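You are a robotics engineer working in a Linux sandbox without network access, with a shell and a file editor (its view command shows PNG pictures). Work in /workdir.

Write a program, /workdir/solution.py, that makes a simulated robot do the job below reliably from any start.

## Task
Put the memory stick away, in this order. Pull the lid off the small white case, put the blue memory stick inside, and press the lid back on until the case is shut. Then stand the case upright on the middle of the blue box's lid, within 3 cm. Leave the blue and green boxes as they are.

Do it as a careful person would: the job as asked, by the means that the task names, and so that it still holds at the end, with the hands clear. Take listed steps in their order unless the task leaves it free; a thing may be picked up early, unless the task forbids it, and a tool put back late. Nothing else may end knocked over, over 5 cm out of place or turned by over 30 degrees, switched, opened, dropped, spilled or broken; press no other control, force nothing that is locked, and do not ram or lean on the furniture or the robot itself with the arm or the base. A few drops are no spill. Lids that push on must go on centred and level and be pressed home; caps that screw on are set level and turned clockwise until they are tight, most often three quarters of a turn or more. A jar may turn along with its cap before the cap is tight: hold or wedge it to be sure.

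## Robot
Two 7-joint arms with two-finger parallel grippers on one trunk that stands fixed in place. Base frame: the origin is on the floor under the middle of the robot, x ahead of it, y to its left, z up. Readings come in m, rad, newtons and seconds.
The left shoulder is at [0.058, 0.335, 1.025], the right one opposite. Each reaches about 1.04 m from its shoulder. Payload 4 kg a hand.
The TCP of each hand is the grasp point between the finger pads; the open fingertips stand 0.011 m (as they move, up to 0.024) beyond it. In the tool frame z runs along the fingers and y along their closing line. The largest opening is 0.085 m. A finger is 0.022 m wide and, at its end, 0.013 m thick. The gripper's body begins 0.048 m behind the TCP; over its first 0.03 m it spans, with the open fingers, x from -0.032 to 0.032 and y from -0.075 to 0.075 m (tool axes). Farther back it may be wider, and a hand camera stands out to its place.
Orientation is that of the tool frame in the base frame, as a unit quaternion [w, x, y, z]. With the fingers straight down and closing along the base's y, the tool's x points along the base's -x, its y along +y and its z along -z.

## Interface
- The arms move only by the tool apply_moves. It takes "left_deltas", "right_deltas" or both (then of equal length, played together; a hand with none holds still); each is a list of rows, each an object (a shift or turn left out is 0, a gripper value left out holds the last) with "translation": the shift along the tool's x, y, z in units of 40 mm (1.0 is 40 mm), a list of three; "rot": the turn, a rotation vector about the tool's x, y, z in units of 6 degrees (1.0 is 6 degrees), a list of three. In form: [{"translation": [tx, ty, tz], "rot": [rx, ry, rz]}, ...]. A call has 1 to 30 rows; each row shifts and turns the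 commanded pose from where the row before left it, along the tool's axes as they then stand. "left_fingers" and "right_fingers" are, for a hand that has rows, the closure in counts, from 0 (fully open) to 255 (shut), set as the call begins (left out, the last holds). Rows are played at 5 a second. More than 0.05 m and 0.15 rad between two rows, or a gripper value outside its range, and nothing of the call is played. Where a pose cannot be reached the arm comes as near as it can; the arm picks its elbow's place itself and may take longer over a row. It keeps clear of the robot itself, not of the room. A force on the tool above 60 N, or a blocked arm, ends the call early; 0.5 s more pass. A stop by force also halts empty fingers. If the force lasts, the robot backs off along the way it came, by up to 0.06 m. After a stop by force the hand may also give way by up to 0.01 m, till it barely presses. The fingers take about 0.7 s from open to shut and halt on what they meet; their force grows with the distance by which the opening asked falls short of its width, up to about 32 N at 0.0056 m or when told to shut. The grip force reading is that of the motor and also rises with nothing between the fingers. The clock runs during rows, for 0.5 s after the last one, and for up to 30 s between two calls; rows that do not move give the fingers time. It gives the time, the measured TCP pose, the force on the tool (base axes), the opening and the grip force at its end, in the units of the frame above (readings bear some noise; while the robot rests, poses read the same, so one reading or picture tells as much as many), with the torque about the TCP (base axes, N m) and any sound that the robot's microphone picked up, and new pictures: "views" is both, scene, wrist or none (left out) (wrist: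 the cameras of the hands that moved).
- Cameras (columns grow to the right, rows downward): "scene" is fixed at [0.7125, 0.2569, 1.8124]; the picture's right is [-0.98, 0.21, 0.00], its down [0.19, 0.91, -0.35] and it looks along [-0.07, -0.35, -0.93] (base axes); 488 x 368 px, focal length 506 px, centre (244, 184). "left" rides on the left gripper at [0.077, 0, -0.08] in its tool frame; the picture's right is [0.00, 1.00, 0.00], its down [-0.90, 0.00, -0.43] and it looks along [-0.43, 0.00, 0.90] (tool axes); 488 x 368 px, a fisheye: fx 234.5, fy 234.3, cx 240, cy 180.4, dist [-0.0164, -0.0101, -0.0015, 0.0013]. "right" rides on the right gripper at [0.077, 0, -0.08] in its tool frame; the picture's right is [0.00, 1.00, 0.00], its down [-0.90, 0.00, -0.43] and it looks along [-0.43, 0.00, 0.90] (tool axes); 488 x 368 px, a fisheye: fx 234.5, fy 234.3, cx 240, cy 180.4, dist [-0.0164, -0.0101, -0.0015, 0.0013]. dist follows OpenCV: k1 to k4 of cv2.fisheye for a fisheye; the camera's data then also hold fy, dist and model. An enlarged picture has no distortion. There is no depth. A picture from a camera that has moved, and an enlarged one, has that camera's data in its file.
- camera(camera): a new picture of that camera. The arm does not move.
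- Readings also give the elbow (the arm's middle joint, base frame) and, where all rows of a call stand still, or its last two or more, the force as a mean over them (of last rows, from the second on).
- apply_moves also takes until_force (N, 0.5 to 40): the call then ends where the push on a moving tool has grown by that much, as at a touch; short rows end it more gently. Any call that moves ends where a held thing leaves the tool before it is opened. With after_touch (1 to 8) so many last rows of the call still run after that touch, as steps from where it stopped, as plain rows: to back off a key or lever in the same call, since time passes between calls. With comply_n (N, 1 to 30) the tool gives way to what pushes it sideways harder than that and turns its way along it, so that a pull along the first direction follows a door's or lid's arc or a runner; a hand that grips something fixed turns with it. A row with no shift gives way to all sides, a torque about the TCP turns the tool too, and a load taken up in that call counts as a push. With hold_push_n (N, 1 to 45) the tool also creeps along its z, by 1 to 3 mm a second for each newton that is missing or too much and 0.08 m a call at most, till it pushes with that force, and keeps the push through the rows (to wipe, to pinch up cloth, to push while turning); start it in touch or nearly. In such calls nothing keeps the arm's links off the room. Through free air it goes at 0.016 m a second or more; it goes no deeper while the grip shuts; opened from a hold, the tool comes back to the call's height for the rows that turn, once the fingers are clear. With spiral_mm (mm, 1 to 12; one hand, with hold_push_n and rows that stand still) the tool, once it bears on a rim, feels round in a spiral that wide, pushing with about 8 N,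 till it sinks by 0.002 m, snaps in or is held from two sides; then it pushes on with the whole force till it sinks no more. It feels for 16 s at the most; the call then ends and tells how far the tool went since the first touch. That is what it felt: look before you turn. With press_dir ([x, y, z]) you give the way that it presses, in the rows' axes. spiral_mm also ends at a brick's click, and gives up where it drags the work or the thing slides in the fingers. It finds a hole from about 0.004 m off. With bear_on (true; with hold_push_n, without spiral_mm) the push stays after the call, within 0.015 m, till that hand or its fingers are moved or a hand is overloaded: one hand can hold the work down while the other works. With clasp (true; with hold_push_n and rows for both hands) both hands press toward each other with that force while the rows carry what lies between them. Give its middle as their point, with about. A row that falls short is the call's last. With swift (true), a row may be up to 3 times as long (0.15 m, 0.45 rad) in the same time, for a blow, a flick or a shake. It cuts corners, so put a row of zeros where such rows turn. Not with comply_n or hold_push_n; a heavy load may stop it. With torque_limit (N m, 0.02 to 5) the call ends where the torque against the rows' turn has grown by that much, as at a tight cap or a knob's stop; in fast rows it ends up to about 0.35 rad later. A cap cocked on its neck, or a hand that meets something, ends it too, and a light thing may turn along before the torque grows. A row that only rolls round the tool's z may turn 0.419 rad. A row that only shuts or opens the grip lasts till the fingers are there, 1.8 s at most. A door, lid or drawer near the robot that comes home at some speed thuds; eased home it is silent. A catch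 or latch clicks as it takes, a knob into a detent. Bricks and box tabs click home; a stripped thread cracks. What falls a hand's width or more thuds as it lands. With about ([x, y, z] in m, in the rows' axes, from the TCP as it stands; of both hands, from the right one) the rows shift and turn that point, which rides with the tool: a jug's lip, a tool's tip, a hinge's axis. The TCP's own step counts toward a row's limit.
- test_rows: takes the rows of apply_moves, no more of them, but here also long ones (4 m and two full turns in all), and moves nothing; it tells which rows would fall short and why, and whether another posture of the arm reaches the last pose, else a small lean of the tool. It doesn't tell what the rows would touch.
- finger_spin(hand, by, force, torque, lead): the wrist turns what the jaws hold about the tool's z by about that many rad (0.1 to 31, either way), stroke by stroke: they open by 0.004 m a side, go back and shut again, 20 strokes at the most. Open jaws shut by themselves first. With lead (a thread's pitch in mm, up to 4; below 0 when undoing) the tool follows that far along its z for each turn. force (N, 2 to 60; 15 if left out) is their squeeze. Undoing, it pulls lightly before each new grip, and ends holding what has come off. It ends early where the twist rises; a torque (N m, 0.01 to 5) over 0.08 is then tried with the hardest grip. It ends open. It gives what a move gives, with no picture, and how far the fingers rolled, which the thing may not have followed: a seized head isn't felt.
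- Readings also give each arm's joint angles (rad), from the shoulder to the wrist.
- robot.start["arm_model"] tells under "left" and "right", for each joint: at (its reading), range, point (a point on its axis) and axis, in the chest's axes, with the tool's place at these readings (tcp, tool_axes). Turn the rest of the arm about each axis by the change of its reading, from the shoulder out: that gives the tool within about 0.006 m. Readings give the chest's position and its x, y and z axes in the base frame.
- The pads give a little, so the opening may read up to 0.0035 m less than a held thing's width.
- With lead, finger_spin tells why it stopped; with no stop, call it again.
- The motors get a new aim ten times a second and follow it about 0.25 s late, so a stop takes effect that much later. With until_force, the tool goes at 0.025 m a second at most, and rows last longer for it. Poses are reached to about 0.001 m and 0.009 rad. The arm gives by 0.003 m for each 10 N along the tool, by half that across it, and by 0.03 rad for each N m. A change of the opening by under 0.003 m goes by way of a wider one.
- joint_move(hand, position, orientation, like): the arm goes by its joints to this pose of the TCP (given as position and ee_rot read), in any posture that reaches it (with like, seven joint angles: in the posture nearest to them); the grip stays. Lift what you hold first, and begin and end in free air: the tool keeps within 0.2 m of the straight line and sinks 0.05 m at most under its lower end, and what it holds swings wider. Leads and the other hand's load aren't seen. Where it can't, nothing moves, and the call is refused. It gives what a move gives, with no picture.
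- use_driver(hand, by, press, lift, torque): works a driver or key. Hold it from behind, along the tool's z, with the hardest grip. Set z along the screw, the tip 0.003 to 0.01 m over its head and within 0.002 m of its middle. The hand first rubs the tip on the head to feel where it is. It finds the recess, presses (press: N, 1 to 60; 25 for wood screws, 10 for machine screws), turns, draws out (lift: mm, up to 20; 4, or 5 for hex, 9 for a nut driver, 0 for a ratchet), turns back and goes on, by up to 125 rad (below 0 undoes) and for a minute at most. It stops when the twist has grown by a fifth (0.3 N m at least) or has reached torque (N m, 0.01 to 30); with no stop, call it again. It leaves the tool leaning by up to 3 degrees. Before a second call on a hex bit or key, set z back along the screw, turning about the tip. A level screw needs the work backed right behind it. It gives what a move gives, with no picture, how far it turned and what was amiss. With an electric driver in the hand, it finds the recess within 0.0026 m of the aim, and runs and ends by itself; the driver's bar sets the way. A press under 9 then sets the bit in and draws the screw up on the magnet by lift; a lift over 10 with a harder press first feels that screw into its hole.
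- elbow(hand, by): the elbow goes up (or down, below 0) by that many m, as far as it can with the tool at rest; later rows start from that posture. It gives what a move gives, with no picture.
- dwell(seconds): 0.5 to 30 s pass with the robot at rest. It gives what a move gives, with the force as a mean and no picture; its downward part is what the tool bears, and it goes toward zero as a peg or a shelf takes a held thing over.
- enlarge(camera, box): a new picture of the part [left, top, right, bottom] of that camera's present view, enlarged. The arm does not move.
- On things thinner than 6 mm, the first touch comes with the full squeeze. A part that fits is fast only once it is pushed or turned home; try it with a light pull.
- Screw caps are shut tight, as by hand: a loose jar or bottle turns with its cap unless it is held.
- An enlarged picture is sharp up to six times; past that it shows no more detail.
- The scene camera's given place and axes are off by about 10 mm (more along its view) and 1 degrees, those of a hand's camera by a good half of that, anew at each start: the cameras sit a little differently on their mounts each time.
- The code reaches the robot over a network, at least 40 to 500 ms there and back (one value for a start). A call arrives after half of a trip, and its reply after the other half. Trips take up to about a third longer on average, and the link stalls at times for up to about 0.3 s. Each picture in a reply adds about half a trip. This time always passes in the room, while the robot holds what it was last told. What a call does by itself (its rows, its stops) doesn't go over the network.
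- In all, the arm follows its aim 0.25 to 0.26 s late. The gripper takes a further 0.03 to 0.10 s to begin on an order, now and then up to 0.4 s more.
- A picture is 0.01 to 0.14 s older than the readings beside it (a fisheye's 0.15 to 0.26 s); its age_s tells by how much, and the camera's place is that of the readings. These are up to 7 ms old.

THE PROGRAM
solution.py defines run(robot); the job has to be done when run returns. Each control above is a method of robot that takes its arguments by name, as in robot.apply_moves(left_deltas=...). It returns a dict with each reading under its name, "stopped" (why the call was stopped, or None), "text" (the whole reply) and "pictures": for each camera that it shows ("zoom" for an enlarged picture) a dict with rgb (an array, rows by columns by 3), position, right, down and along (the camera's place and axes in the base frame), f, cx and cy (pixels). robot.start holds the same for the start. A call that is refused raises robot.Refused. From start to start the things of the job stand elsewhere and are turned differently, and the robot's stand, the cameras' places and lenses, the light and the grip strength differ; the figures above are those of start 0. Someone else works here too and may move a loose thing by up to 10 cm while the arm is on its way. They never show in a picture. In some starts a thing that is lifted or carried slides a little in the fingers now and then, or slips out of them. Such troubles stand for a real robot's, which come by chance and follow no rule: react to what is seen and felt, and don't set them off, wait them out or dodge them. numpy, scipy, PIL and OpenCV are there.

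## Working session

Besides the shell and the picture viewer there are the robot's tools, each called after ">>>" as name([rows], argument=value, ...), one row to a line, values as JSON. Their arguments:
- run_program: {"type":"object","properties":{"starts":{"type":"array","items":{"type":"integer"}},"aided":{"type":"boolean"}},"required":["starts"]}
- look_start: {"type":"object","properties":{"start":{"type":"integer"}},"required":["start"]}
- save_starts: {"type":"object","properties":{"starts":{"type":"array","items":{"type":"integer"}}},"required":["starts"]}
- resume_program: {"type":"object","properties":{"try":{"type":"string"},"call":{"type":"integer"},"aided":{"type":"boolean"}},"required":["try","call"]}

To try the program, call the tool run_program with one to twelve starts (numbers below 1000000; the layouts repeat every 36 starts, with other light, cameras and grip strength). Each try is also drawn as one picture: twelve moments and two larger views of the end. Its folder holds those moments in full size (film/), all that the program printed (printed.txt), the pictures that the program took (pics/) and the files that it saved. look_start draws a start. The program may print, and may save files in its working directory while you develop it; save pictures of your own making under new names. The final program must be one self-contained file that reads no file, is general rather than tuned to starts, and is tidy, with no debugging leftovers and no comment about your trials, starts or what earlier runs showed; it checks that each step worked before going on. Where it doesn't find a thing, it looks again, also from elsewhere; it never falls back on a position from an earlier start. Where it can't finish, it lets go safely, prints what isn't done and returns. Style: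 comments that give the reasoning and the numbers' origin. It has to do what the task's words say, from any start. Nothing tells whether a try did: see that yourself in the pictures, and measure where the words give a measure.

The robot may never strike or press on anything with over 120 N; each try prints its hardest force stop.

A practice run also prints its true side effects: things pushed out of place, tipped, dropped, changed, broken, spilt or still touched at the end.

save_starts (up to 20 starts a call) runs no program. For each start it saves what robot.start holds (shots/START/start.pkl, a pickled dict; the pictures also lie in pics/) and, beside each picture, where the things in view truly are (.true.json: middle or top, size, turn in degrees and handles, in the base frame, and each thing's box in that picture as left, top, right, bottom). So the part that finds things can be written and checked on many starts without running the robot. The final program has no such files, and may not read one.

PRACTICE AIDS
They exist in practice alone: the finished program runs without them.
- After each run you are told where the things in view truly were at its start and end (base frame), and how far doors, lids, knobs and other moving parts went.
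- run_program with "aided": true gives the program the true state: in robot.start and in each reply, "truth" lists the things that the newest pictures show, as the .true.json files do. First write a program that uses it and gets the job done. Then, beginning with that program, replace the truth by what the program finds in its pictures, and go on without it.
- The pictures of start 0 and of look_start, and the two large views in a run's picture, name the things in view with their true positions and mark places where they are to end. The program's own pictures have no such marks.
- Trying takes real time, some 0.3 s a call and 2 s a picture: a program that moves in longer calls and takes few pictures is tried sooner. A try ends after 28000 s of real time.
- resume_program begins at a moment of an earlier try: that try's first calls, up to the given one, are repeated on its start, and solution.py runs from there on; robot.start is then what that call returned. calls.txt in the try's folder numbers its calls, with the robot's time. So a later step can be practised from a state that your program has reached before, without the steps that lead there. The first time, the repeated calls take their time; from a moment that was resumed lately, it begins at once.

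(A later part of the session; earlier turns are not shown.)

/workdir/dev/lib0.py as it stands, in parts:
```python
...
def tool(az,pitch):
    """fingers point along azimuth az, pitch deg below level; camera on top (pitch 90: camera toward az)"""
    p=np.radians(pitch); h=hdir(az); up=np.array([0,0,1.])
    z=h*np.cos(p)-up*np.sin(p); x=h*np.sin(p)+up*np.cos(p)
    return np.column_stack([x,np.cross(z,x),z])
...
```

View /workdir/dev/m1.png

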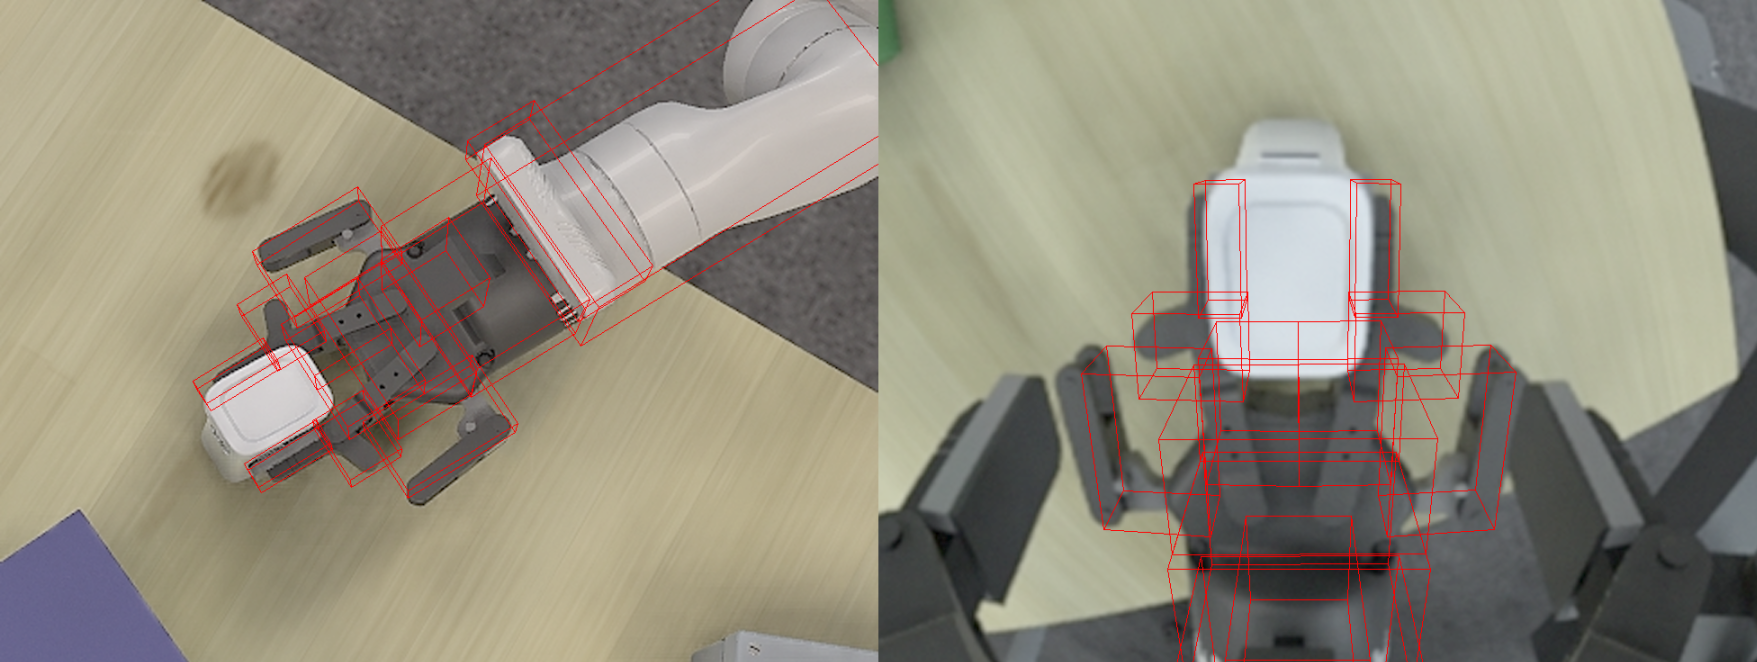

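```bash
cd /workdir; mkdir -p src; cat > src/a_head.py <<'E'
"""Put the memory stick into the white case, shut the case and stand it on the blue box.

The left hand holds the case from the side, on the table, at a spot that both arms reach.
The right hand pulls the lid off and lays it down, lowers the stick in, and presses the lid
back on. The left hand then stands the case on the blue box. Every grasp follows a fresh
look, and every step is checked by sight, touch or sound.

Lengths are in metres, angles in radians, forces in newtons. A pose is a 4x4 matrix in the
base frame.
"""
import functools
import itertools

import cv2
import numpy as np
from scipy.spatial.transform import Rotation

E
cat > src/b_geom.py <<'E'

# ---------------------------------------------------------------------------- the things
# A thing's frame has its origin in the middle of its underside, x along its length (for the
# stick: toward the plug) and z up. Sizes are those of the things themselves.
SIZE = {'case': (0.054, 0.037, 0.071),      # over the collar; the body is 48 x 34 mm
        'lid': (0.058, 0.041, 0.010),
        'stick': (0.058, 0.018, 0.009),     # 44 mm of blue body and 14 mm of plug
        'blue': (0.122, 0.152, 0.112),      # the blue box with its lid
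        'green': (0.165, 0.165, 0.079),
        'button': (0.160, 0.160, 0.115)}    # room for the stop button's box at any turn
CASE_BODY = (0.048, 0.034)
LID_SEAT = 0.065                            # underside of the shut lid above the case's foot
SHUT_HEIGHT = LID_SEAT + SIZE['lid'][2]


class Setback(Exception):
    """A step did not work; the job looks at everything anew and goes on from there."""


# ---------------------------------------------------------------------------- poses
UP = np.array([0.0, 0.0, 1.0])
inverse = np.linalg.inv


def pose(position=(0, 0, 0), turn=(0, 0, 0)):
    """The pose with that position and that rotation vector."""
    T = np.eye(4)
    T[:3, :3] = cv2.Rodrigues(np.array(turn, float))[0]
    T[:3, 3] = position
    return T


def standing(position, yaw):
    return pose(position, yaw * UP)


def pointing(position, azimuth, pitch=np.pi / 2):
    """A tool pose with the fingers `pitch` below level and the camera toward `azimuth`."""
    return standing(position, azimuth) @ pose(turn=(0, np.pi / 2 - pitch, 0)).T @ pose(turn=(np.pi, 0, 0))


def moved(T, shift):
    return pose(shift) @ T


def placed(T, points):
    return np.asarray(points) @ T[:3, :3].T + T[:3, 3]


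def turn_of(T):
    return Rotation.from_matrix(T[:3, :3]).as_rotvec()


def bearing(vector):
    return np.arctan2(vector[1], vector[0])


def wrapped(angle):
    return (angle + np.pi) % (2 * np.pi) - np.pi


def distance(A, B):
    return np.linalg.norm(A[:3, 3] - B[:3, 3])


def between(A, B, step, turn):
    """Poses from A (left out) to B, at most `step` and `turn` apart."""
    rotation = turn_of(inverse(A) @ B)
    count = max(1, int(np.ceil(max(distance(A, B) / step, np.linalg.norm(rotation) / turn))))
    return [moved(A @ pose(turn=rotation * s), (B[:3, 3] - A[:3, 3]) * s)
            for s in np.arange(1, count + 1) / count]


def divided(start, path, step, turn):
    return [T for A, B in zip([start] + path, path) for T in between(A, B, step, turn)]


# ---------------------------------------------------------------------------- clearance
def fingertip(opening):
    """How far the tips stand beyond the TCP: on their 57 mm links, 11 mm open to 24 mm shut."""
    return 0.024 - 0.057 + np.sqrt(0.057 ** 2 - (opening / 2 - 0.005) ** 2)


def hand_boxes(opening):
    """The hand as boxes (low corner, high corner) in the tool frame; the two pads come first.

    Pads and body follow the data sheet; links, wrist and camera are sized from pictures.
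    """
    tip, half = fingertip(opening), opening / 2
    pads = [((-0.011, half, tip - 0.040), (0.011, half + 0.013, tip)),
            ((-0.011, -half - 0.013, tip - 0.040), (0.011, -half, tip))]
    return np.array(pads + [
        ((-0.014, -half - 0.033, tip - 0.066), (0.014, -half, tip - 0.040)),    # knuckles
        ((-0.014, half, tip - 0.066), (0.014, half + 0.033, tip - 0.040)),
        ((-0.020, -half - 0.012, -0.070), (0.020, half + 0.012, tip - 0.052)),  # inner links
        ((-0.014, -0.075, -0.095), (0.014, 0.075, -0.040)),                     # outer links
        ((-0.032, -0.040, -0.090), (0.032, 0.040, -0.048)),                     # palm
        ((-0.040, -0.040, -0.150), (0.040, 0.040, -0.090)),
        ((-0.046, -0.046, -0.350), (0.046, 0.046, -0.150)),                     # wrist
        ((0.030, -0.016, -0.110), (0.092, 0.016, -0.072)),                      # camera
        ((0.040, -0.046, -0.175), (0.070, 0.046, -0.140))])                     # sensor bar


def thing_box(name):
    x, y, z = SIZE[name]
    return np.array([(-x / 2, -y / 2, 0), (x / 2, y / 2, z)])


def skin(box, spacing=0.014):
    """Points all over a box's faces."""
    axes = [np.linspace(a, b, int(np.ceil((b - a) / spacing)) + 1) for a, b in zip(*box)]
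    grid = np.stack(np.meshgrid(*axes), -1).reshape(-1, 3)
    return grid[((grid == box[0]) | (grid == box[1])).any(axis=1)]


@functools.lru_cache(maxsize=None)
def hand_skin(opening_mm):
    """Points on the hand, and how many of the first belong to the pads."""
    parts = [skin(box) for box in hand_boxes(opening_mm / 1000)]
    return np.vstack(parts), len(parts[0]) + len(parts[1])


def gap(points, obstacles):
    """The least distance from the points to any (pose, box); below 0 inside one."""
    least = 1.0
    for T, (low, high) in obstacles:
        outside = np.abs((points - T[:3, 3]) @ T[:3, :3] - (low + high) / 2) - (high - low) / 2
        near = outside[outside.max(axis=1) < least]
        if len(near):
            lengths = np.linalg.norm(np.maximum(near, 0), axis=1) + np.minimum(near.max(axis=1), 0)
            least = min(least, lengths.min())
    return least

E
cat > src/d_arm.py <<'E'

# ---------------------------------------------------------------------------- the arms
ROW_SHIFT, ROW_TURN = 0.040, np.radians(6)  # the units of a row
WIDE_OPEN = 0.085
WRIST_TO_TCP = 0.310                        # from the arm model: joint 6 to the TCP
ARM_SPAN = (0.29, 0.715)                    # shoulder to wrist: links of 0.42 and 0.31 m, elbow bent
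TWIST_LIMIT = np.radians(160)               # joint 7 ends at 175 degrees


class Arm:
    """One arm: what it last read, what it was last told, and what it holds."""

    def __init__(self, robot, side):
        self.robot, self.side = robot, side
        self.shoulder = np.array([0.058, 0.335 if side == 'left' else -0.335, 1.025])
        self.load = None                    # (name, the thing's pose in the tool frame)
        self.heard = ''
        self.read(robot.start)
        self.aim = self.pose                # rows count from the commanded pose
        self.first_pose, self.first_joints = self.pose, self.joints

    def read(self, reply):
        w, x, y, z = reply[self.side + '_ee_rot']
        self.pose = pose(reply[self.side + '_position'], Rotation.from_quat([x, y, z, w]).as_rotvec())
        self.opening = reply[self.side + '_opening']
        self.force = np.array(reply[self.side + '_wrist_force'])
        self.elbow = np.array(reply[self.side + '_elbow'])
        self.joints = reply[self.side + '_joint angles']
        self.heard += ' '.join(line for line in reply['text'].splitlines() if line.startswith('heard'))

    @staticmethod
    def rows(start, poses):
        steps = [inverse(A) @ B for A, B in zip([start] + poses, poses)]
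        return [{'translation': (S[:3, 3] / ROW_SHIFT).tolist(), 'rot': (turn_of(S) / ROW_TURN).tolist()}
                for S in steps]

    def play(self, poses, opening=None, **options):
        """Play one row per pose. Returns why the arm stopped early, or None."""
        if opening is not None:
            options[self.side + '_fingers'] = int(round(255 * max(0, 1 - opening / WIDE_OPEN)))
        for first in range(0, len(poses), 30):
            part = poses[first:first + 30]
            reply = self.robot.apply_moves(**{self.side + '_deltas': self.rows(self.aim, part)}, **options)
            self.read(reply)
            self.aim = part[-1]
            stop = reply['stopped'] or ('out of reach' if 'out of reach' in reply['text'] else None)
            if stop:
                self.wait()
                self.aim = self.pose
                return stop
        return None

    def wait(self, seconds=0.5):
        self.read(self.robot.dwell(seconds=seconds))

    def follow(self, path, step=0.035, **options):
        """Go along the poses in free air and come to rest; a stop is a setback."""
        poses = divided(self.aim, path, step, min(0.13, 5 * step))
        stop = self.play(poses + poses[-1:] * 2, **options)
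        if stop:
            raise Setback(f'the {self.side} arm stopped: {stop}')

    def feel(self, target, force, step=0.001):
        """Creep toward the target until the push grows by `force`. Tells whether it did."""
        stop = self.play(divided(self.aim, [target], step, 0.02), until_force=force)
        if stop and 'as much as was asked' not in stop:
            raise Setback(f'the {self.side} arm stopped: {stop}')
        return bool(stop)

    def fingers(self, opening):
        self.play([self.aim] * 2, opening)

    def can_follow(self, path):
        rows = self.rows(self.aim, path)
        return 'fall short' not in self.robot.test_rows(**{self.side + '_deltas': rows})['text']

    def angles(self, T):
        """Split a tool pose into a twist about the vertical and a lean from straight down.

        The twist counts from the way the arm reaches. It is what joint 7 has to turn, so a
        path along which it changes evenly never crosses that joint's end.
        """
        axis = np.cross(-UP, T[:3, 2])
        lean = axis / max(np.linalg.norm(axis), 1e-9) * np.arccos(np.clip(-T[2, 2], -1, 1))
        azimuth = bearing((pose(turn=-lean) @ T)[:3, 0])
        outward = bearing(T[:3, 3] - self.shoulder)
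        twist = wrapped(azimuth - outward)
        return twist, outward + twist, placed(standing((0, 0, 0), -azimuth), lean)

    def spare_reach(self, T):
        """How far inside the arm's span the pose lies; below 0 if it is out of reach."""
        span = np.linalg.norm(placed(T, (0, 0, -WRIST_TO_TCP)) - self.shoulder)
        if abs(self.angles(T)[0]) > TWIST_LIMIT:
            return -1.0
        return min(span - ARM_SPAN[0], ARM_SPAN[1] - span)

    def routes(self, goal):
        """Paths to the goal, the lowest first, so that a thing that slips does not fall far."""
        start = self.aim
        (_, azimuth0, lean0), (_, azimuth1, lean1) = self.angles(start), self.angles(goal)

        def at(position, twisted, leaned):
            T = standing(position, azimuth0 + twisted * (azimuth1 - azimuth0))
            return T @ pose(turn=lean0 + leaned * (lean1 - lean0)) @ pose(turn=(np.pi, 0, 0))

        s = np.linspace(0, 1, 13)
        early, late = np.minimum(2 * s, 1), np.maximum(2 * s - 1, 0)
        # Twisting sweeps least room while the fingers point down.
        twist, lean = (early, late) if np.linalg.norm(lean0) < np.linalg.norm(lean1) else (late, early)
        timings = [(s, s, s), (s, twist, lean), (late, early, early), (early, late, late)]
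        lower = min(start[2, 3], goal[2, 3])
        for rise, timing in itertools.product((0, 0.02, 0.04, 0.07, 0.1, 0.14, 0.18, 0.22, 0.26, 0.3), timings):
            a, b = (np.append(T[:2, 3], max(T[2, 3], lower + rise)) for T in (start, goal))
            yield [at(a + gone * (b - a), twisted, leaned) for gone, twisted, leaned in zip(*timing)] + [goal]

    def boxes(self, T=None, opening=None):
        """The hand and the forearm as obstacles for the other arm."""
        if T is not None:
            return [(T, box) for box in hand_boxes(opening)]
        wrist = placed(self.pose, (0, 0, -WRIST_TO_TCP))
        along = self.elbow - wrist
        forearm = pointing(wrist, bearing(along), -np.arcsin(along[2] / np.linalg.norm(along)))
        return self.boxes(self.pose, self.opening) + [
            (forearm, np.array([(-0.05, -0.05, 0), (0.05, 0.05, np.linalg.norm(along))]))]

E
cat > dev/t_geom.py <<'E'
exec(open('src/a_head.py').read()+open('src/b_geom.py').read())
import sys; sys.path.insert(0,'dev')
from lib0 import tool
print(np.abs(pointing((0,0,0),np.radians(-73),np.radians(15))[:3,:3]-tool(-73,15)).max(), len(hand_skin(40)[0]))
E
python3 dev/t_geom.py; grep -h '"box"' shots/14/pics/000_scene.true.json | cut -c1-900
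```

```text
2.220446049250313e-16 1372
{"time_s": 0.0, "things": [{"name": "small case", "centre": [0.64, 0.085, 0.82], "size": [0.048, 0.034, 0.071], "yaw": 107.0, "tilt": 0, "foot_top_z": [0.785, 0.856]}, {"name": "usb stick", "centre": [0.608, -0.099, 0.789], "size": [0.058, 0.018, 0.009], "yaw": 62.0, "tilt": 0, "foot_top_z": [0.785, 0.794], "box": [183, 199, 203, 213]}, {"name": "box lid", "centre": [0.789, -0.049, 0.963], "size": [0.122, 0.152, 0.026], "yaw": 112.0, "tilt": 0, "foot_top_z": [0.95, 0.976], "box": [163, 233, 240, 322]}, {"name": "small case lid", "centre": [0.64, 0.085, 0.855], "size": [0.058, 0.041, 0.01], "yaw": 107.0, "tilt": 0, "foot_top_z": [0.85, 0.86], "box": [249, 206, 272, 225]}, {"name": "box", "centre": [0.789, -0.049, 0.912], "size": [0.122, 0.152, 0.097], "yaw": 112.0, "tilt": 0, "foot_top_z": [0.864, 0.961], "box": [216, 236, 240, 298]}]}
```

```bash
cd /workdir; cat > dev/truth_eyes.py <<'E'

NAMES={'case':'small case','lid':'small case lid','stick':'usb stick','blue':'box lid'}
def _project(pic,P):
    P=np.asarray(P,float); d=P-pic['position']
    x=d@pic['right'];y=d@pic['down'];z=d@pic['along']
    if pic.get('model')=='fisheye':
        r=np.hypot(x,y)+1e-12; th=np.arctan2(r,z); k=pic['dist']
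        td=th*(1+k[0]*th**2+k[1]*th**4+k[2]*th**6+k[3]*th**8)
        return np.stack([pic['cx']+pic['f']*td*x/r,pic['cy']+pic['fy']*td*y/r],-1)
    return np.stack([pic['cx']+pic['f']*x/z,pic['cy']+pic.get('fy',pic['f'])*y/z],-1)
class Eyes:
    def __init__(s,robot):
        s.robot=robot; s.at={}; s.table=0.785; s.tr={}; s.log=[]; s.note(robot.start,'start')
        c=s.at['case'][:3,3]
        s.outline=np.array([[-.345,-.075],[.16,.43],[1.0,-.41],[.495,-.915]])+c[:2]
        s.at['button']=standing(c+[.212,.233,0],1.2)
        s.green0=s.at['blue']
        s.at['green']=standing(s.at['blue'][:3,3]+[.005,-.02,-.079],np.radians(113))
    def note(s,r,tag):
        import pickle
        for t in r.get('truth',[]):
            key=t['name']+('' if t['name']!='box' else str(t['size']))
            old=s.tr.get(key)
            if old is None and t['name']=='box': print(t)
            if old and key not in ('small case','small case lid','usb stick') and np.linalg.norm(np.subtract(old['centre'],t['centre']))>.003: print('MOVED',old,t)
            s.tr[key]=t
        for k,n in NAMES.items():
            if n in s.tr:
                t=s.tr[n]; c=np.array(t['centre']); c[2]=t['foot_top_z'][1]-SIZE[k][2] if k=='blue' else t['foot_top_z'][0]
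                s.at[k]=standing(c,np.radians(t['yaw']))
        if 'lid' not in s.at: s.at['lid']=moved(s.at['case'],LID_SEAT*UP)
        s.log.append((tag,r.get('pictures'),dict(s.tr)))
    def dump(s):
        import pickle
        pickle.dump(s.log,open('views.pkl','wb'))
    def shoot(s,c,tag):
        r=s.robot.camera(camera=c); s.note(r,tag+':'+c+':full'); return r['pictures'][c]
    def look(s,name,c,tag=''):
        old=s.at[name]
        pic=s.shoot(c,name+tag)
        P=placed(s.at[name],(0,0,SIZE[name][2]*(.7 if name!='blue' else 1)))
        u,v=_project(pic,P); half=np.clip(pic['f']*(.13 if name=='blue' else .06)/np.linalg.norm(P-pic['position']),30,130)
        u=np.clip(u,half,488-half); v=np.clip(v,half,368-half)
        r=s.robot.enlarge(camera=c,box=[int(x) for x in(u-half,v-half,u+half,v+half)]); s.note(r,name+tag+':'+c+':zoom')
        t=s.tr.get(NAMES[name],{})
        print(f"   look {name}{tag} {c}: {t.get('centre')} yaw {t.get('yaw')} tilt {t.get('tilt')} shift {distance(old,s.at[name])*1000:.0f}")
    def survey(s):
        s.shoot('scene','survey')
E
cat > dev/job1.py <<'E'

PITCH=np.radians(15)
def side_grip(yaw,back=0.008):
    return standing((0,0,0),yaw)@pointing((-back,0,0.037),0,PITCH)
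def top_grip(x,yaw,width):
    return pointing((x,0,0.001+fingertip(width)),yaw)
class Job:
    def __init__(self,robot):
        self.robot=robot
        self.left,self.right=Arm(robot,'left'),Arm(robot,'right')
        self.eyes=Eyes(robot); self.at=self.eyes.at
    def other(self,arm): return self.right if arm is self.left else self.left
    def obstacles(self,arm,ignore=()):
        held=arm.load[0] if arm.load else ()
        return [(T,thing_box(n)) for n,T in self.at.items() if n not in ignore and n not in held]+([] if 'arm' in ignore else self.other(arm).boxes())
    def clearance(self,T,opening,obstacles,load=None):
        points,pads=hand_skin(round(opening*1000))
        if load is not None: points=np.vstack([points,placed(load[1],skin(thing_box(load[0][0])))])
        points=placed(T,points)
        return min(gap(points,obstacles),points[pads:,2].min()-self.eyes.table)
    def travel(self,arm,goal,opening=None,ignore=()):
        obstacles=self.obstacles(arm,ignore); width=arm.opening if opening is None else opening
        room=lambda T:self.clearance(T,width,obstacles,arm.load)
        need=min(0.02,room(arm.aim)-.002,room(goal)-.002)
        for k,path in enumerate(arm.routes(goal)):
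            if all(arm.spare_reach(T)>-0.01 for T in path[1:-1]) and all(room(T)>need for T in divided(arm.aim,path,0.02,0.15)):
                if arm.can_follow(path):
                    arm.follow(path,0.025 if arm.load else 0.035,opening=opening)
                    print(f"{arm.side} route {k} need {need*1000:.0f} err {np.round((arm.pose-arm.aim)[:3,3]*1000,1)} q {arm.joints}")
                    return
                print('  refused',k,self.robot.test_rows(**{arm.side+'_deltas':arm.rows(arm.aim,path)})['text'][:200])
        raise Setback('no route')
    def inside(self,p):
        return cv2.pointPolygonTest(self.eyes.outline.astype(np.float32),(float(p[0]),float(p[1])),True)
    def spots(self,margin):
        return [np.array([x,y,self.eyes.table]) for x in np.arange(.35,.8,.02) for y in np.arange(-.25,.3,.02) if self.inside((x,y))>margin]
    def stick_grips(self,arm,obstacles):
        out=[]
        for k,g in enumerate((top_grip(-0.021,np.pi,.018),top_grip(0.010,0,.018))):
            T=self.at['stick']@g
            if min(arm.spare_reach(T),arm.spare_reach(moved(T,.05*UP)))>0 and min(self.clearance(moved(T,z*UP),.04,obstacles) for z in(0,.05))>.006: out.append(g)
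        return out
    def take_case(self):
        arm=self.left
        for i in range(4):
            g=min((side_grip(a) for a in(0,np.pi)),key=lambda g:abs(wrapped(bearing((self.at['case']@g)[:3,2])+1)))
            T=self.at['case']@g; pre=moved(T@pose((0,0,-.07)),.01*UP); old=self.at['case']
            self.travel(arm,pre,WIDE_OPEN)
            self.eyes.look('case','left','-pre')
            if distance(old,self.at['case'])<.012: break
        T=self.at['case']@g
        arm.follow([T],0.015); arm.fingers(0)
        print('case grip',arm.opening)
        self.eyes.look('case','left','-held')
        return g
    def work_spot(self,g):
        best=[]
        still=[(T,thing_box(n)) for n,T in self.at.items() if n not in('case','lid')]
        for p,az in itertools.product(self.spots(.07),np.radians([-85,-70,-55,-40])):
            L=pointing(p,az,PITCH); C=standing(p,az-bearing(g[:3,2])); L=C@g; R=pointing(p+.088*UP,az)
            if self.left.spare_reach(L)<.03 or self.right.spare_reach(moved(R,.05*UP))<.02: continue
            best.append((np.linalg.norm(p-self.at['case'][:3,3])+.05*abs(az+1.27)+2*max(0,.11-self.inside(p)),C,L,R))
        fall=None
        for cost,C,L,R in sorted(best,key=lambda b:b[0]):
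            if gap(placed(C,skin(thing_box('case'))),still)<.04 or self.clearance(L,.034,still)<.012 or self.clearance(R,.065,still)<.025: continue
            fall=fall if fall is not None else (cost,C)
            if cost>fall[0]+.08: break
            ob=[o for o in still if o[0] is not self.at['stick']]+self.left.boxes(L,.034)+[(C,thing_box('case'))]
            if self.stick_grips(self.right,ob): return C
        return fall[1]
    def run(self):
        L,R,E=self.left,self.right,self.eyes
        E.look('blue','scene'); E.look('case','scene'); E.look('stick','scene'); E.look('case','left','-far'); E.look('stick','right','-far')
        g=self.take_case()
        C=self.work_spot(g); print('spot',C[:3,3],np.degrees(bearing(C[:3,0])))
        L.load=(('case','lid'),inverse(g))
        L.follow([moved(L.aim,.015*UP)],.008)
        self.travel(L,moved(C@g,.015*UP))
        L.feel(moved(C@g,-.004*UP),2.5); L.load=None
        print('down',L.pose[:3,3],L.force)
        L.fingers(.045); L.fingers(0)
        E.look('case','left','-set'); E.look('case','scene','-set')
        C=self.at['case']; az=bearing(L.pose[:3,2]); top=placed(C,(0,0,SHUT_HEIGHT))
        self.travel(R,pointing(top+.13*UP-.03*np.array([np.cos(az+1.6),np.sin(az+1.6),0]),az+1.6,np.radians(80)),WIDE_OPEN); E.look('lid','right','-c1')
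        self.travel(R,pointing(top+.05*UP,az)); E.look('lid','right','-c2')
        R.fingers(0); R.follow([pointing(top+.032*UP,az)],.01); R.feel(pointing(top+.015*UP,az),2.5); print('touch',R.pose[:3,3]-top,R.force)
        R.follow([pointing(top+.035*UP,az)],.01); R.fingers(.062)
        seat=pointing(top+(.001+fingertip(.041)-.010)*UP,az)
        R.follow([seat],.008); R.fingers(0); print('lid grip',R.opening,R.force)
        E.look('lid','right','-gripped'); E.look('lid','left','-gripped')
        gl=inverse(self.at['lid'])@R.pose
        R.heard=''; R.follow([moved(seat,.022*UP)],.002); print('pull',R.heard,R.opening)
        R.load=(('lid',),inverse(gl)); E.look('lid','right','-off')
        ob=self.obstacles(R); cand=[]
        for p in self.spots(.06):
            T=standing(p,bearing(self.at['lid'][:3,0]))@gl
            if R.spare_reach(moved(T,.08*UP))>.02 and np.linalg.norm(p-self.at['stick'][:3,3])>.09 and self.clearance(T,.07,ob,R.load)>-.002 and self.clearance(moved(T,.025*UP),.07,ob,R.load)>.02 and gap(placed(T,hand_skin(70)[0]),ob)>.025:
                cand.append((distance(T,seat)+max(0,.1-self.inside(p)),T))
        T=min(cand,key=lambda c:c[0])[1]
        self.travel(R,moved(T,.015*UP)); R.feel(moved(T,-.004*UP),2); print('lid down',(R.pose-T)[:3,3],R.force); R.load=None; R.fingers(.062)
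        R.follow([moved(R.aim,.05*UP)],.015)
        E.look('lid','right','-laid'); E.look('case','left','-open'); E.look('stick','scene')
        held=True
        for i in range(5):
            ob=self.obstacles(R,('stick',)); gs=self.stick_grips(R,ob); A=R
            if not gs and held:
                L.fingers(WIDE_OPEN); L.follow([moved(L.aim@pose((0,0,-.07)),.01*UP)],.015); self.travel(L,L.first_pose); held=False; print('LET GO')
                continue
            if not gs:
                self.travel(R,R.first_pose); A=L; gs=self.stick_grips(L,self.obstacles(L,('stick',)))
            old=self.at['stick']; gk=gs[0]
            self.travel(A,moved(old@gk,.05*UP),.045); E.look('stick',A.side,'-pre')
            if distance(old,self.at['stick'])<.012: break
        T=self.at['stick']@gk
        A.follow([moved(T,.012*UP),T],.01); A.fingers(0); print('stick grip',A.side,gk[0,3],A.opening,A.force)
        A.load=(('stick',),inverse(gk)); A.follow([moved(T,.03*UP)],.01); E.look('stick',A.side,'-held')
        rim=placed(self.at['case'],(0,0,SIZE['case'][2])); ob=self.obstacles(A,('case',)); cand=[]
        for az2 in np.radians(np.arange(-100,101,10)):
            T=pointing(rim+.015*UP,az2,0)@pose((0,0,-.0205))
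            if A.spare_reach(T)>.02: cand.append((min(gap(placed(T,hand_skin(35)[0]),ob),.03)-.005*abs(az2-bearing(rim-A.shoulder)),az2,T))
        sc,az2,T=max(cand,key=lambda c:c[0]); print('insert az',np.degrees(az2),sc)
        self.travel(A,moved(T,.04*UP)); E.look('stick',A.side,'-above')
        if held: E.look('stick','left','-above')
        print('ins',A.feel(T,3,.004),A.force); A.load=None; A.fingers(.035)
        A.follow([moved(A.aim,.03*UP)],.01); E.look('case',A.side,'-filled'); E.look('stick','scene','-in')
        if A is L: self.travel(L,L.first_pose)
        if not held:
            if A is R: self.travel(R,R.first_pose)
            self.at.pop('stick'); self.take_case()
        az=bearing(L.pose[:3,2]); top=placed(self.at['case'],(0,0,SHUT_HEIGHT))
        self.travel(R,pointing(top+.06*UP,az)@pose((-.03,0,0)),WIDE_OPEN); E.look('case','right','-filled')
        for i in range(4):
            old=self.at['lid']; gl=min((top_grip(0,a,.041) for a in(0,np.pi)),key=lambda g:abs(wrapped(bearing((old@g)[:3,0])-az)))
            self.travel(R,moved(old@gl,.05*UP),.065); E.look('lid','right','-pre')
            if distance(old,self.at['lid'])<.012: break
        T=self.at['lid']@gl
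        R.follow([moved(T,.015*UP),T],.01); R.fingers(0); print('lid grip',R.opening,R.force)
        R.load=(('lid',),inverse(gl)); R.follow([moved(T,.02*UP)],.01)
        seat=pointing(top+(.001+fingertip(.041)-.010)*UP,az)
        self.travel(R,moved(seat,.018*UP)); E.look('lid','right','-above'); E.look('lid','left','-above')
        seat=moved(seat,np.append((self.at['case']-self.at['lid'])[:2,3],0))
        R.follow([moved(seat,.009*UP)],.005); R.heard=''
        R.feel(moved(seat,-.006*UP),3); print('seat',(R.pose-seat)[:3,3],R.force)
        R.feel(moved(seat,-.02*UP),14); print('press',(R.pose-seat)[:3,3],R.force,R.heard); R.load=None
        R.fingers(.062); R.follow([moved(R.aim,.04*UP)],.01); E.look('lid','left','-shut'); E.look('lid','right','-shut')
        self.travel(R,pointing((.35,-.28,1.12),0)); E.look('blue','scene'); E.look('blue','right')
        L.load=(('case','lid'),inverse(g:=inverse(self.at['case'])@L.pose))
        L.follow([moved(L.aim,.015*UP)],.008)
        for i in range(3):
            old=self.at['blue']; p=placed(old,(0,0,SIZE['blue'][2])); C=standing(p,np.radians(-40)-bearing(g[:3,2]))
            self.travel(L,moved(C@g,.018*UP),ignore=('stick',)); E.look('blue','left','-above'); E.look('blue','scene','-above')
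            if distance(old,self.at['blue'])<.005: break
        E.look('case','left','-above')
        L.feel(moved(C@g,-.006*UP),2.5); print('on box',(L.pose-C@g)[:3,3],L.force); L.load=None
        L.fingers(WIDE_OPEN); L.follow([moved(L.aim@pose((0,0,-.09)),.01*UP)],.015); E.look('case','left','-done')
def run(robot):
    job=Job(robot)
    try: job.run()
    except Setback as e:
        print('SETBACK',e,job.left.heard,job.right.heard)
        for i in range(2): job.eyes.shoot('scene','setback')
        print({k:v for k,v in job.eyes.tr.items() if k.startswith(('small','usb'))})
    finally: job.eyes.dump()
E
cat src/a_head.py src/b_geom.py dev/truth_eyes.py src/d_arm.py dev/job1.py > solution.py
```

```text
(no output)
```

>>> run_program(starts=[6], aided=true)

```text
start 6: the program ran to its end; ended at 187 s after 137 calls; force stops 0; side effects: none; picture: runs/009_start6/film.png
truly, at the start (base frame, m): small case middle [0.64, 0.156, 0.82], turned 107.0 degrees; usb stick middle [0.54, -0.107, 0.789], turned 120.0 degrees; box lid middle [0.789, 0.022, 0.963], turned 113.0 degrees; small case lid middle [0.64, 0.156, 0.855], turned 107.0 degrees
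truly, at the end (base frame, m): small case middle [0.789, 0.023, 1.011], turned 140.0 degrees; box lid middle [0.789, 0.022, 0.963], turned 112.0 degrees; small case lid middle [0.789, 0.023, 1.046], turned 140.0 degrees; box middle [0.789, 0.022, 0.912], turned 112.0 degrees; box middle [0.794, 0.002, 0.824], turned 113.0 degrees; stop button middle [0.839, 0.355, 0.884], slid to 0.0 (shut 0.0, open 0.006); stop button box middle [0.852, 0.389, 0.827], turned 69.0 degrees
truly, parts that move: stop button slides from 0 (shut) to 6 (open) mm: 0 at the start, 0 to 0 on the way, 0 at the end
   look lid-laid right: [0.589, -0.03, 0.79] yaw 110.0 tilt 0 shift 135
   look case-open left: [0.571, 0.072, 0.821] yaw 110.0 tilt 0 shift 0
   look stick scene: [0.54, -0.107, 0.789] yaw 120.0 tilt 0 shift 0
right route 0 need 20 err [0.1 1.4 0.6] q [0.759, 0.764, 0.639, 1.48, -0.49, 1.061, -1.063]
   look stick-pre right: [0.54, -0.107, 0.789] yaw 120.0 tilt 0 shift 0
stick grip right -0.021 0.0185 [-0.3 -0.3 -0.1]
   look stick-held right: [0.54, -0.106, 0.82] yaw 119.0 tilt 1 shift 30
insert az 100.0 0.019358032221553106
right route 14 need 3 err [-0.9  2.8  0.5] q [0.113, 1.215, -0.047, 1.323, 1.635, -1.553, -0.6]
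   look stick-above right: [0.57, 0.075, 0.891] yaw -81.0 tilt 89 shift 189
   look stick-above left: [0.57, 0.075, 0.891] yaw -81.0 tilt 89 shift 0
ins False [0.6 0.8 0.4]
   look case-filled right: [0.571, 0.072, 0.821] yaw 110.0 tilt 0 shift 0
   look stick-in scene: [0.571, 0.074, 0.818] yaw 24.0 tilt 90 shift 0
right route 12 need 20 err [-0.4  0.2  0.5] q [0.967, 1.051, 0.899, 0.723, -0.742, 1.587, -1.644]
   look case-filled right: [0.571, 0.072, 0.821] yaw 110.0 tilt 0 shift 0
right route 4 need 18 err [-2.2  2.5  1.4] q [0.904, 0.988, 0.888, 1.148, -0.73, 1.314, -1.306]
   look lid-pre right: [0.589, -0.03, 0.79] yaw 110.0 tilt 0 shift 0
lid grip 0.0413 [0.6 0.2 0.1]
right route 12 need 10 err [-1.7  1.1  0. ] q [0.963, 1.045, 0.887, 0.859, -0.733, 1.484, -1.557]
   look lid-above right: [0.57, 0.072, 0.872] yaw 110.0 tilt 0 shift 132
   look lid-above left: [0.57, 0.072, 0.872] yaw 110.0 tilt 0 shift 0
seat [-0.0015      0.001       0.00264793] [0.  0.3 0. ]
press [-0.0014      0.0007      0.00104793] [-0.3  1.8  0.5] heard: snap
   look lid-shut left: [0.571, 0.072, 0.855] yaw 110.0 tilt 0 shift 17
   look lid-shut right: [0.571, 0.072, 0.855] yaw 110.0 tilt 0 shift 0
right route 0 need 20 err [0.1 1.3 0.7] q [1.105, -0.101, 0.84, 1.684, 0.082, 1.527, -0.274]
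   look blue scene: [0.789, 0.022, 0.963] yaw 113.0 tilt 0 shift 0
   look blue right: [0.789, 0.022, 0.963] yaw 113.0 tilt 0 shift 0
left route 28 need 13 err [-0.4 -0.3 -1.1] q [-0.417, 1.44, -1.625, 1.597, -0.716, -0.574, 2.105]
   look blue-above left: [0.789, 0.022, 0.963] yaw 113.0 tilt 0 shift 0
   look blue-above scene: [0.789, 0.022, 0.963] yaw 113.0 tilt 0 shift 0
   look case-above left: [0.788, 0.021, 1.028] yaw 140.0 tilt 0 shift 0
on box [0.00069849 0.00134202 0.        ] [ 0.  -0.3 -0.4]
   look case-done left: [0.789, 0.023, 1.011] yaw 140.0 tilt 0 shift 17
```

```bash
cd /workdir; cat $(ls -d runs/* | tail -1)/printed.txt | cut -c1-200
```

```text
   look blue scene: [0.789, 0.022, 0.963] yaw 113.0 tilt 0 shift 0
   look case scene: [0.64, 0.156, 0.82] yaw 107.0 tilt 0 shift 0
   look stick scene: [0.54, -0.107, 0.789] yaw 120.0 tilt 0 shift 0
   look case-far left: [0.64, 0.156, 0.82] yaw 107.0 tilt 0 shift 0
   look stick-far right: [0.54, -0.107, 0.789] yaw 120.0 tilt 0 shift 0
left route 0 need 20 err [ 0.  -0.2  0.9] q [-0.785, 1.262, -0.71, 1.597, -0.859, 0.862, 2.443]
{'name': 'box', 'centre': [0.789, 0.022, 0.912], 'size': [0.122, 0.152, 0.097], 'yaw': 113.0, 'tilt': 0, 'foot_top_z': [0.864, 0.961]}
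{'name': 'box', 'centre': [0.794, 0.002, 0.824], 'size': [0.165, 0.16, 0.079], 'yaw': 113.0, 'tilt': 0, 'foot_top_z': [0.785, 0.864]}
   look case-pre left: [0.64, 0.156, 0.82] yaw 107.0 tilt 0 shift 0
case grip 0.0337
   look case-held left: [0.64, 0.156, 0.821] yaw 107.0 tilt 0 shift 0
spot [0.57  0.07  0.785] 109.99999999999999
left route 0 need 13 err [-1.3 -0.   0.2] q [-0.782, 1.592, -1.176, 1.937, -1.126, 0.101, 2.88]
down [0.5677 0.0794 0.8217] [-0.1  0.7  0.3]
   look case-set left: [0.571, 0.072, 0.821] yaw 110.0 tilt 0 shift 109
   look case-set scene: [0.571, 0.072, 0.821] yaw 110.0 tilt 0 shift 0
right route 0 need 20 err [0.6 1.1 0.2] q [0.906, 0.688, 0.415, 1.096, -0.237, 1.234, -0.159]
   look lid-c1 right: [0.571, 0.072, 0.855] yaw 110.0 tilt 0 shift 0
right route 2 need 20 err [ 0.2 -1.4  0.6] q [0.902, 0.986, 0.702, 0.829, -0.567, 1.47, -1.625]
   look lid-c2 right: [0.571, 0.072, 0.855] yaw 110.0 tilt 0 shift 0
touch [ 0.0001 -0.0005  0.0238] [-1.2 -0.2 -0.5]
lid grip 0.041 [-0.6 -0.2  0.3]
   look lid-gripped right: [0.571, 0.072, 0.855] yaw 110.0 tilt 0 shift 0
   look lid-gripped left: [0.571, 0.072, 0.855] yaw 110.0 tilt 0 shift 0
pull heard: pop 0.041
   look lid-off right: [0.57, 0.072, 0.877] yaw 110.0 tilt 0 shift 22
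right route 12 need 13 err [-1.2  2.2  1.1] q [0.812, 0.983, 0.665, 1.159, -0.592, 1.194, -1.375]
lid down [ 0.0002 -0.0007  0.0007] [0.4 0.3 1.1]
   look lid-laid right: [0.589, -0.03, 0.79] yaw 110.0 tilt 0 shift 135
   look case-open left: [0.571, 0.072, 0.821] yaw 110.0 tilt 0 shift 0
   look stick scene: [0.54, -0.107, 0.789] yaw 120.0 tilt 0 shift 0
right route 0 need 20 err [0.1 1.4 0.6] q [0.759, 0.764, 0.639, 1.48, -0.49, 1.061, -1.063]
   look stick-pre right: [0.54, -0.107, 0.789] yaw 120.0 tilt 0 shift 0
stick grip right -0.021 0.0185 [-0.3 -0.3 -0.1]
   look stick-held right: [0.54, -0.106, 0.82] yaw 119.0 tilt 1 shift 30
insert az 100.0 0.019358032221553106
right route 14 need 3 err [-0.9  2.8  0.5] q [0.113, 1.215, -0.047, 1.323, 1.635, -1.553, -0.6]
   look stick-above right: [0.57, 0.075, 0.891] yaw -81.0 tilt 89 shift 189
   look stick-above left: [0.57, 0.075, 0.891] yaw -81.0 tilt 89 shift 0
ins False [0.6 0.8 0.4]
   look case-filled right: [0.571, 0.072, 0.821] yaw 110.0 tilt 0 shift 0
   look stick-in scene: [0.571, 0.074, 0.818] yaw 24.0 tilt 90 shift 0
right route 12 need 20 err [-0.4  0.2  0.5] q [0.967, 1.051, 0.899, 0.723, -0.742, 1.587, -1.644]
   look case-filled right: [0.571, 0.072, 0.821] yaw 110.0 tilt 0 shift 0
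right route 4 need 18 err [-2.2  2.5  1.4] q [0.904, 0.988, 0.888, 1.148, -0.73, 1.314, -1.306]
   look lid-pre right: [0.589, -0.03, 0.79] yaw 110.0 tilt 0 shift 0
lid grip 0.0413 [0.6 0.2 0.1]
right route 12 need 10 err [-1.7  1.1  0. ] q [0.963, 1.045, 0.887, 0.859, -0.733, 1.484, -1.557]
   look lid-above right: [0.57, 0.072, 0.872] yaw 110.0 tilt 0 shift 132
   look lid-above left: [0.57, 0.072, 0.872] yaw 110.0 tilt 0 shift 0
seat [-0.0015      0.001       0.00264793] [0.  0.3 0. ]
press [-0.0014      0.0007      0.00104793] [-0.3  1.8  0.5] heard: snap
   look lid-shut left: [0.571, 0.072, 0.855] yaw 110.0 tilt 0 shift 17
   look lid-shut right: [0.571, 0.072, 0.855] yaw 110.0 tilt 0 shift 0
right route 0 need 20 err [0.1 1.3 0.7] q [1.105, -0.101, 0.84, 1.684, 0.082, 1.527, -0.274]
   look blue scene: [0.789, 0.022, 0.963] yaw 113.0 tilt 0 shift 0
   look blue right: [0.789, 0.022, 0.963] yaw 113.0 tilt 0 shift 0
left route 28 need 13 err [-0.4 -0.3 -1.1] q [-0.417, 1.44, -1.625, 1.597, -0.716, -0.574, 2.105]
   look blue-above left: [0.789, 0.022, 0.963] yaw 113.0 tilt 0 shift 0
   look blue-above scene: [0.789, 0.022, 0.963] yaw 113.0 tilt 0 shift 0
   look case-above left: [0.788, 0.021, 1.028] yaw 140.0 tilt 0 shift 0
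on box [0.00069849 0.00134202 0.        ] [ 0.  -0.3 -0.4]
   look case-done left: [0.789, 0.023, 1.011] yaw 140.0 tilt 0 shift 17
```

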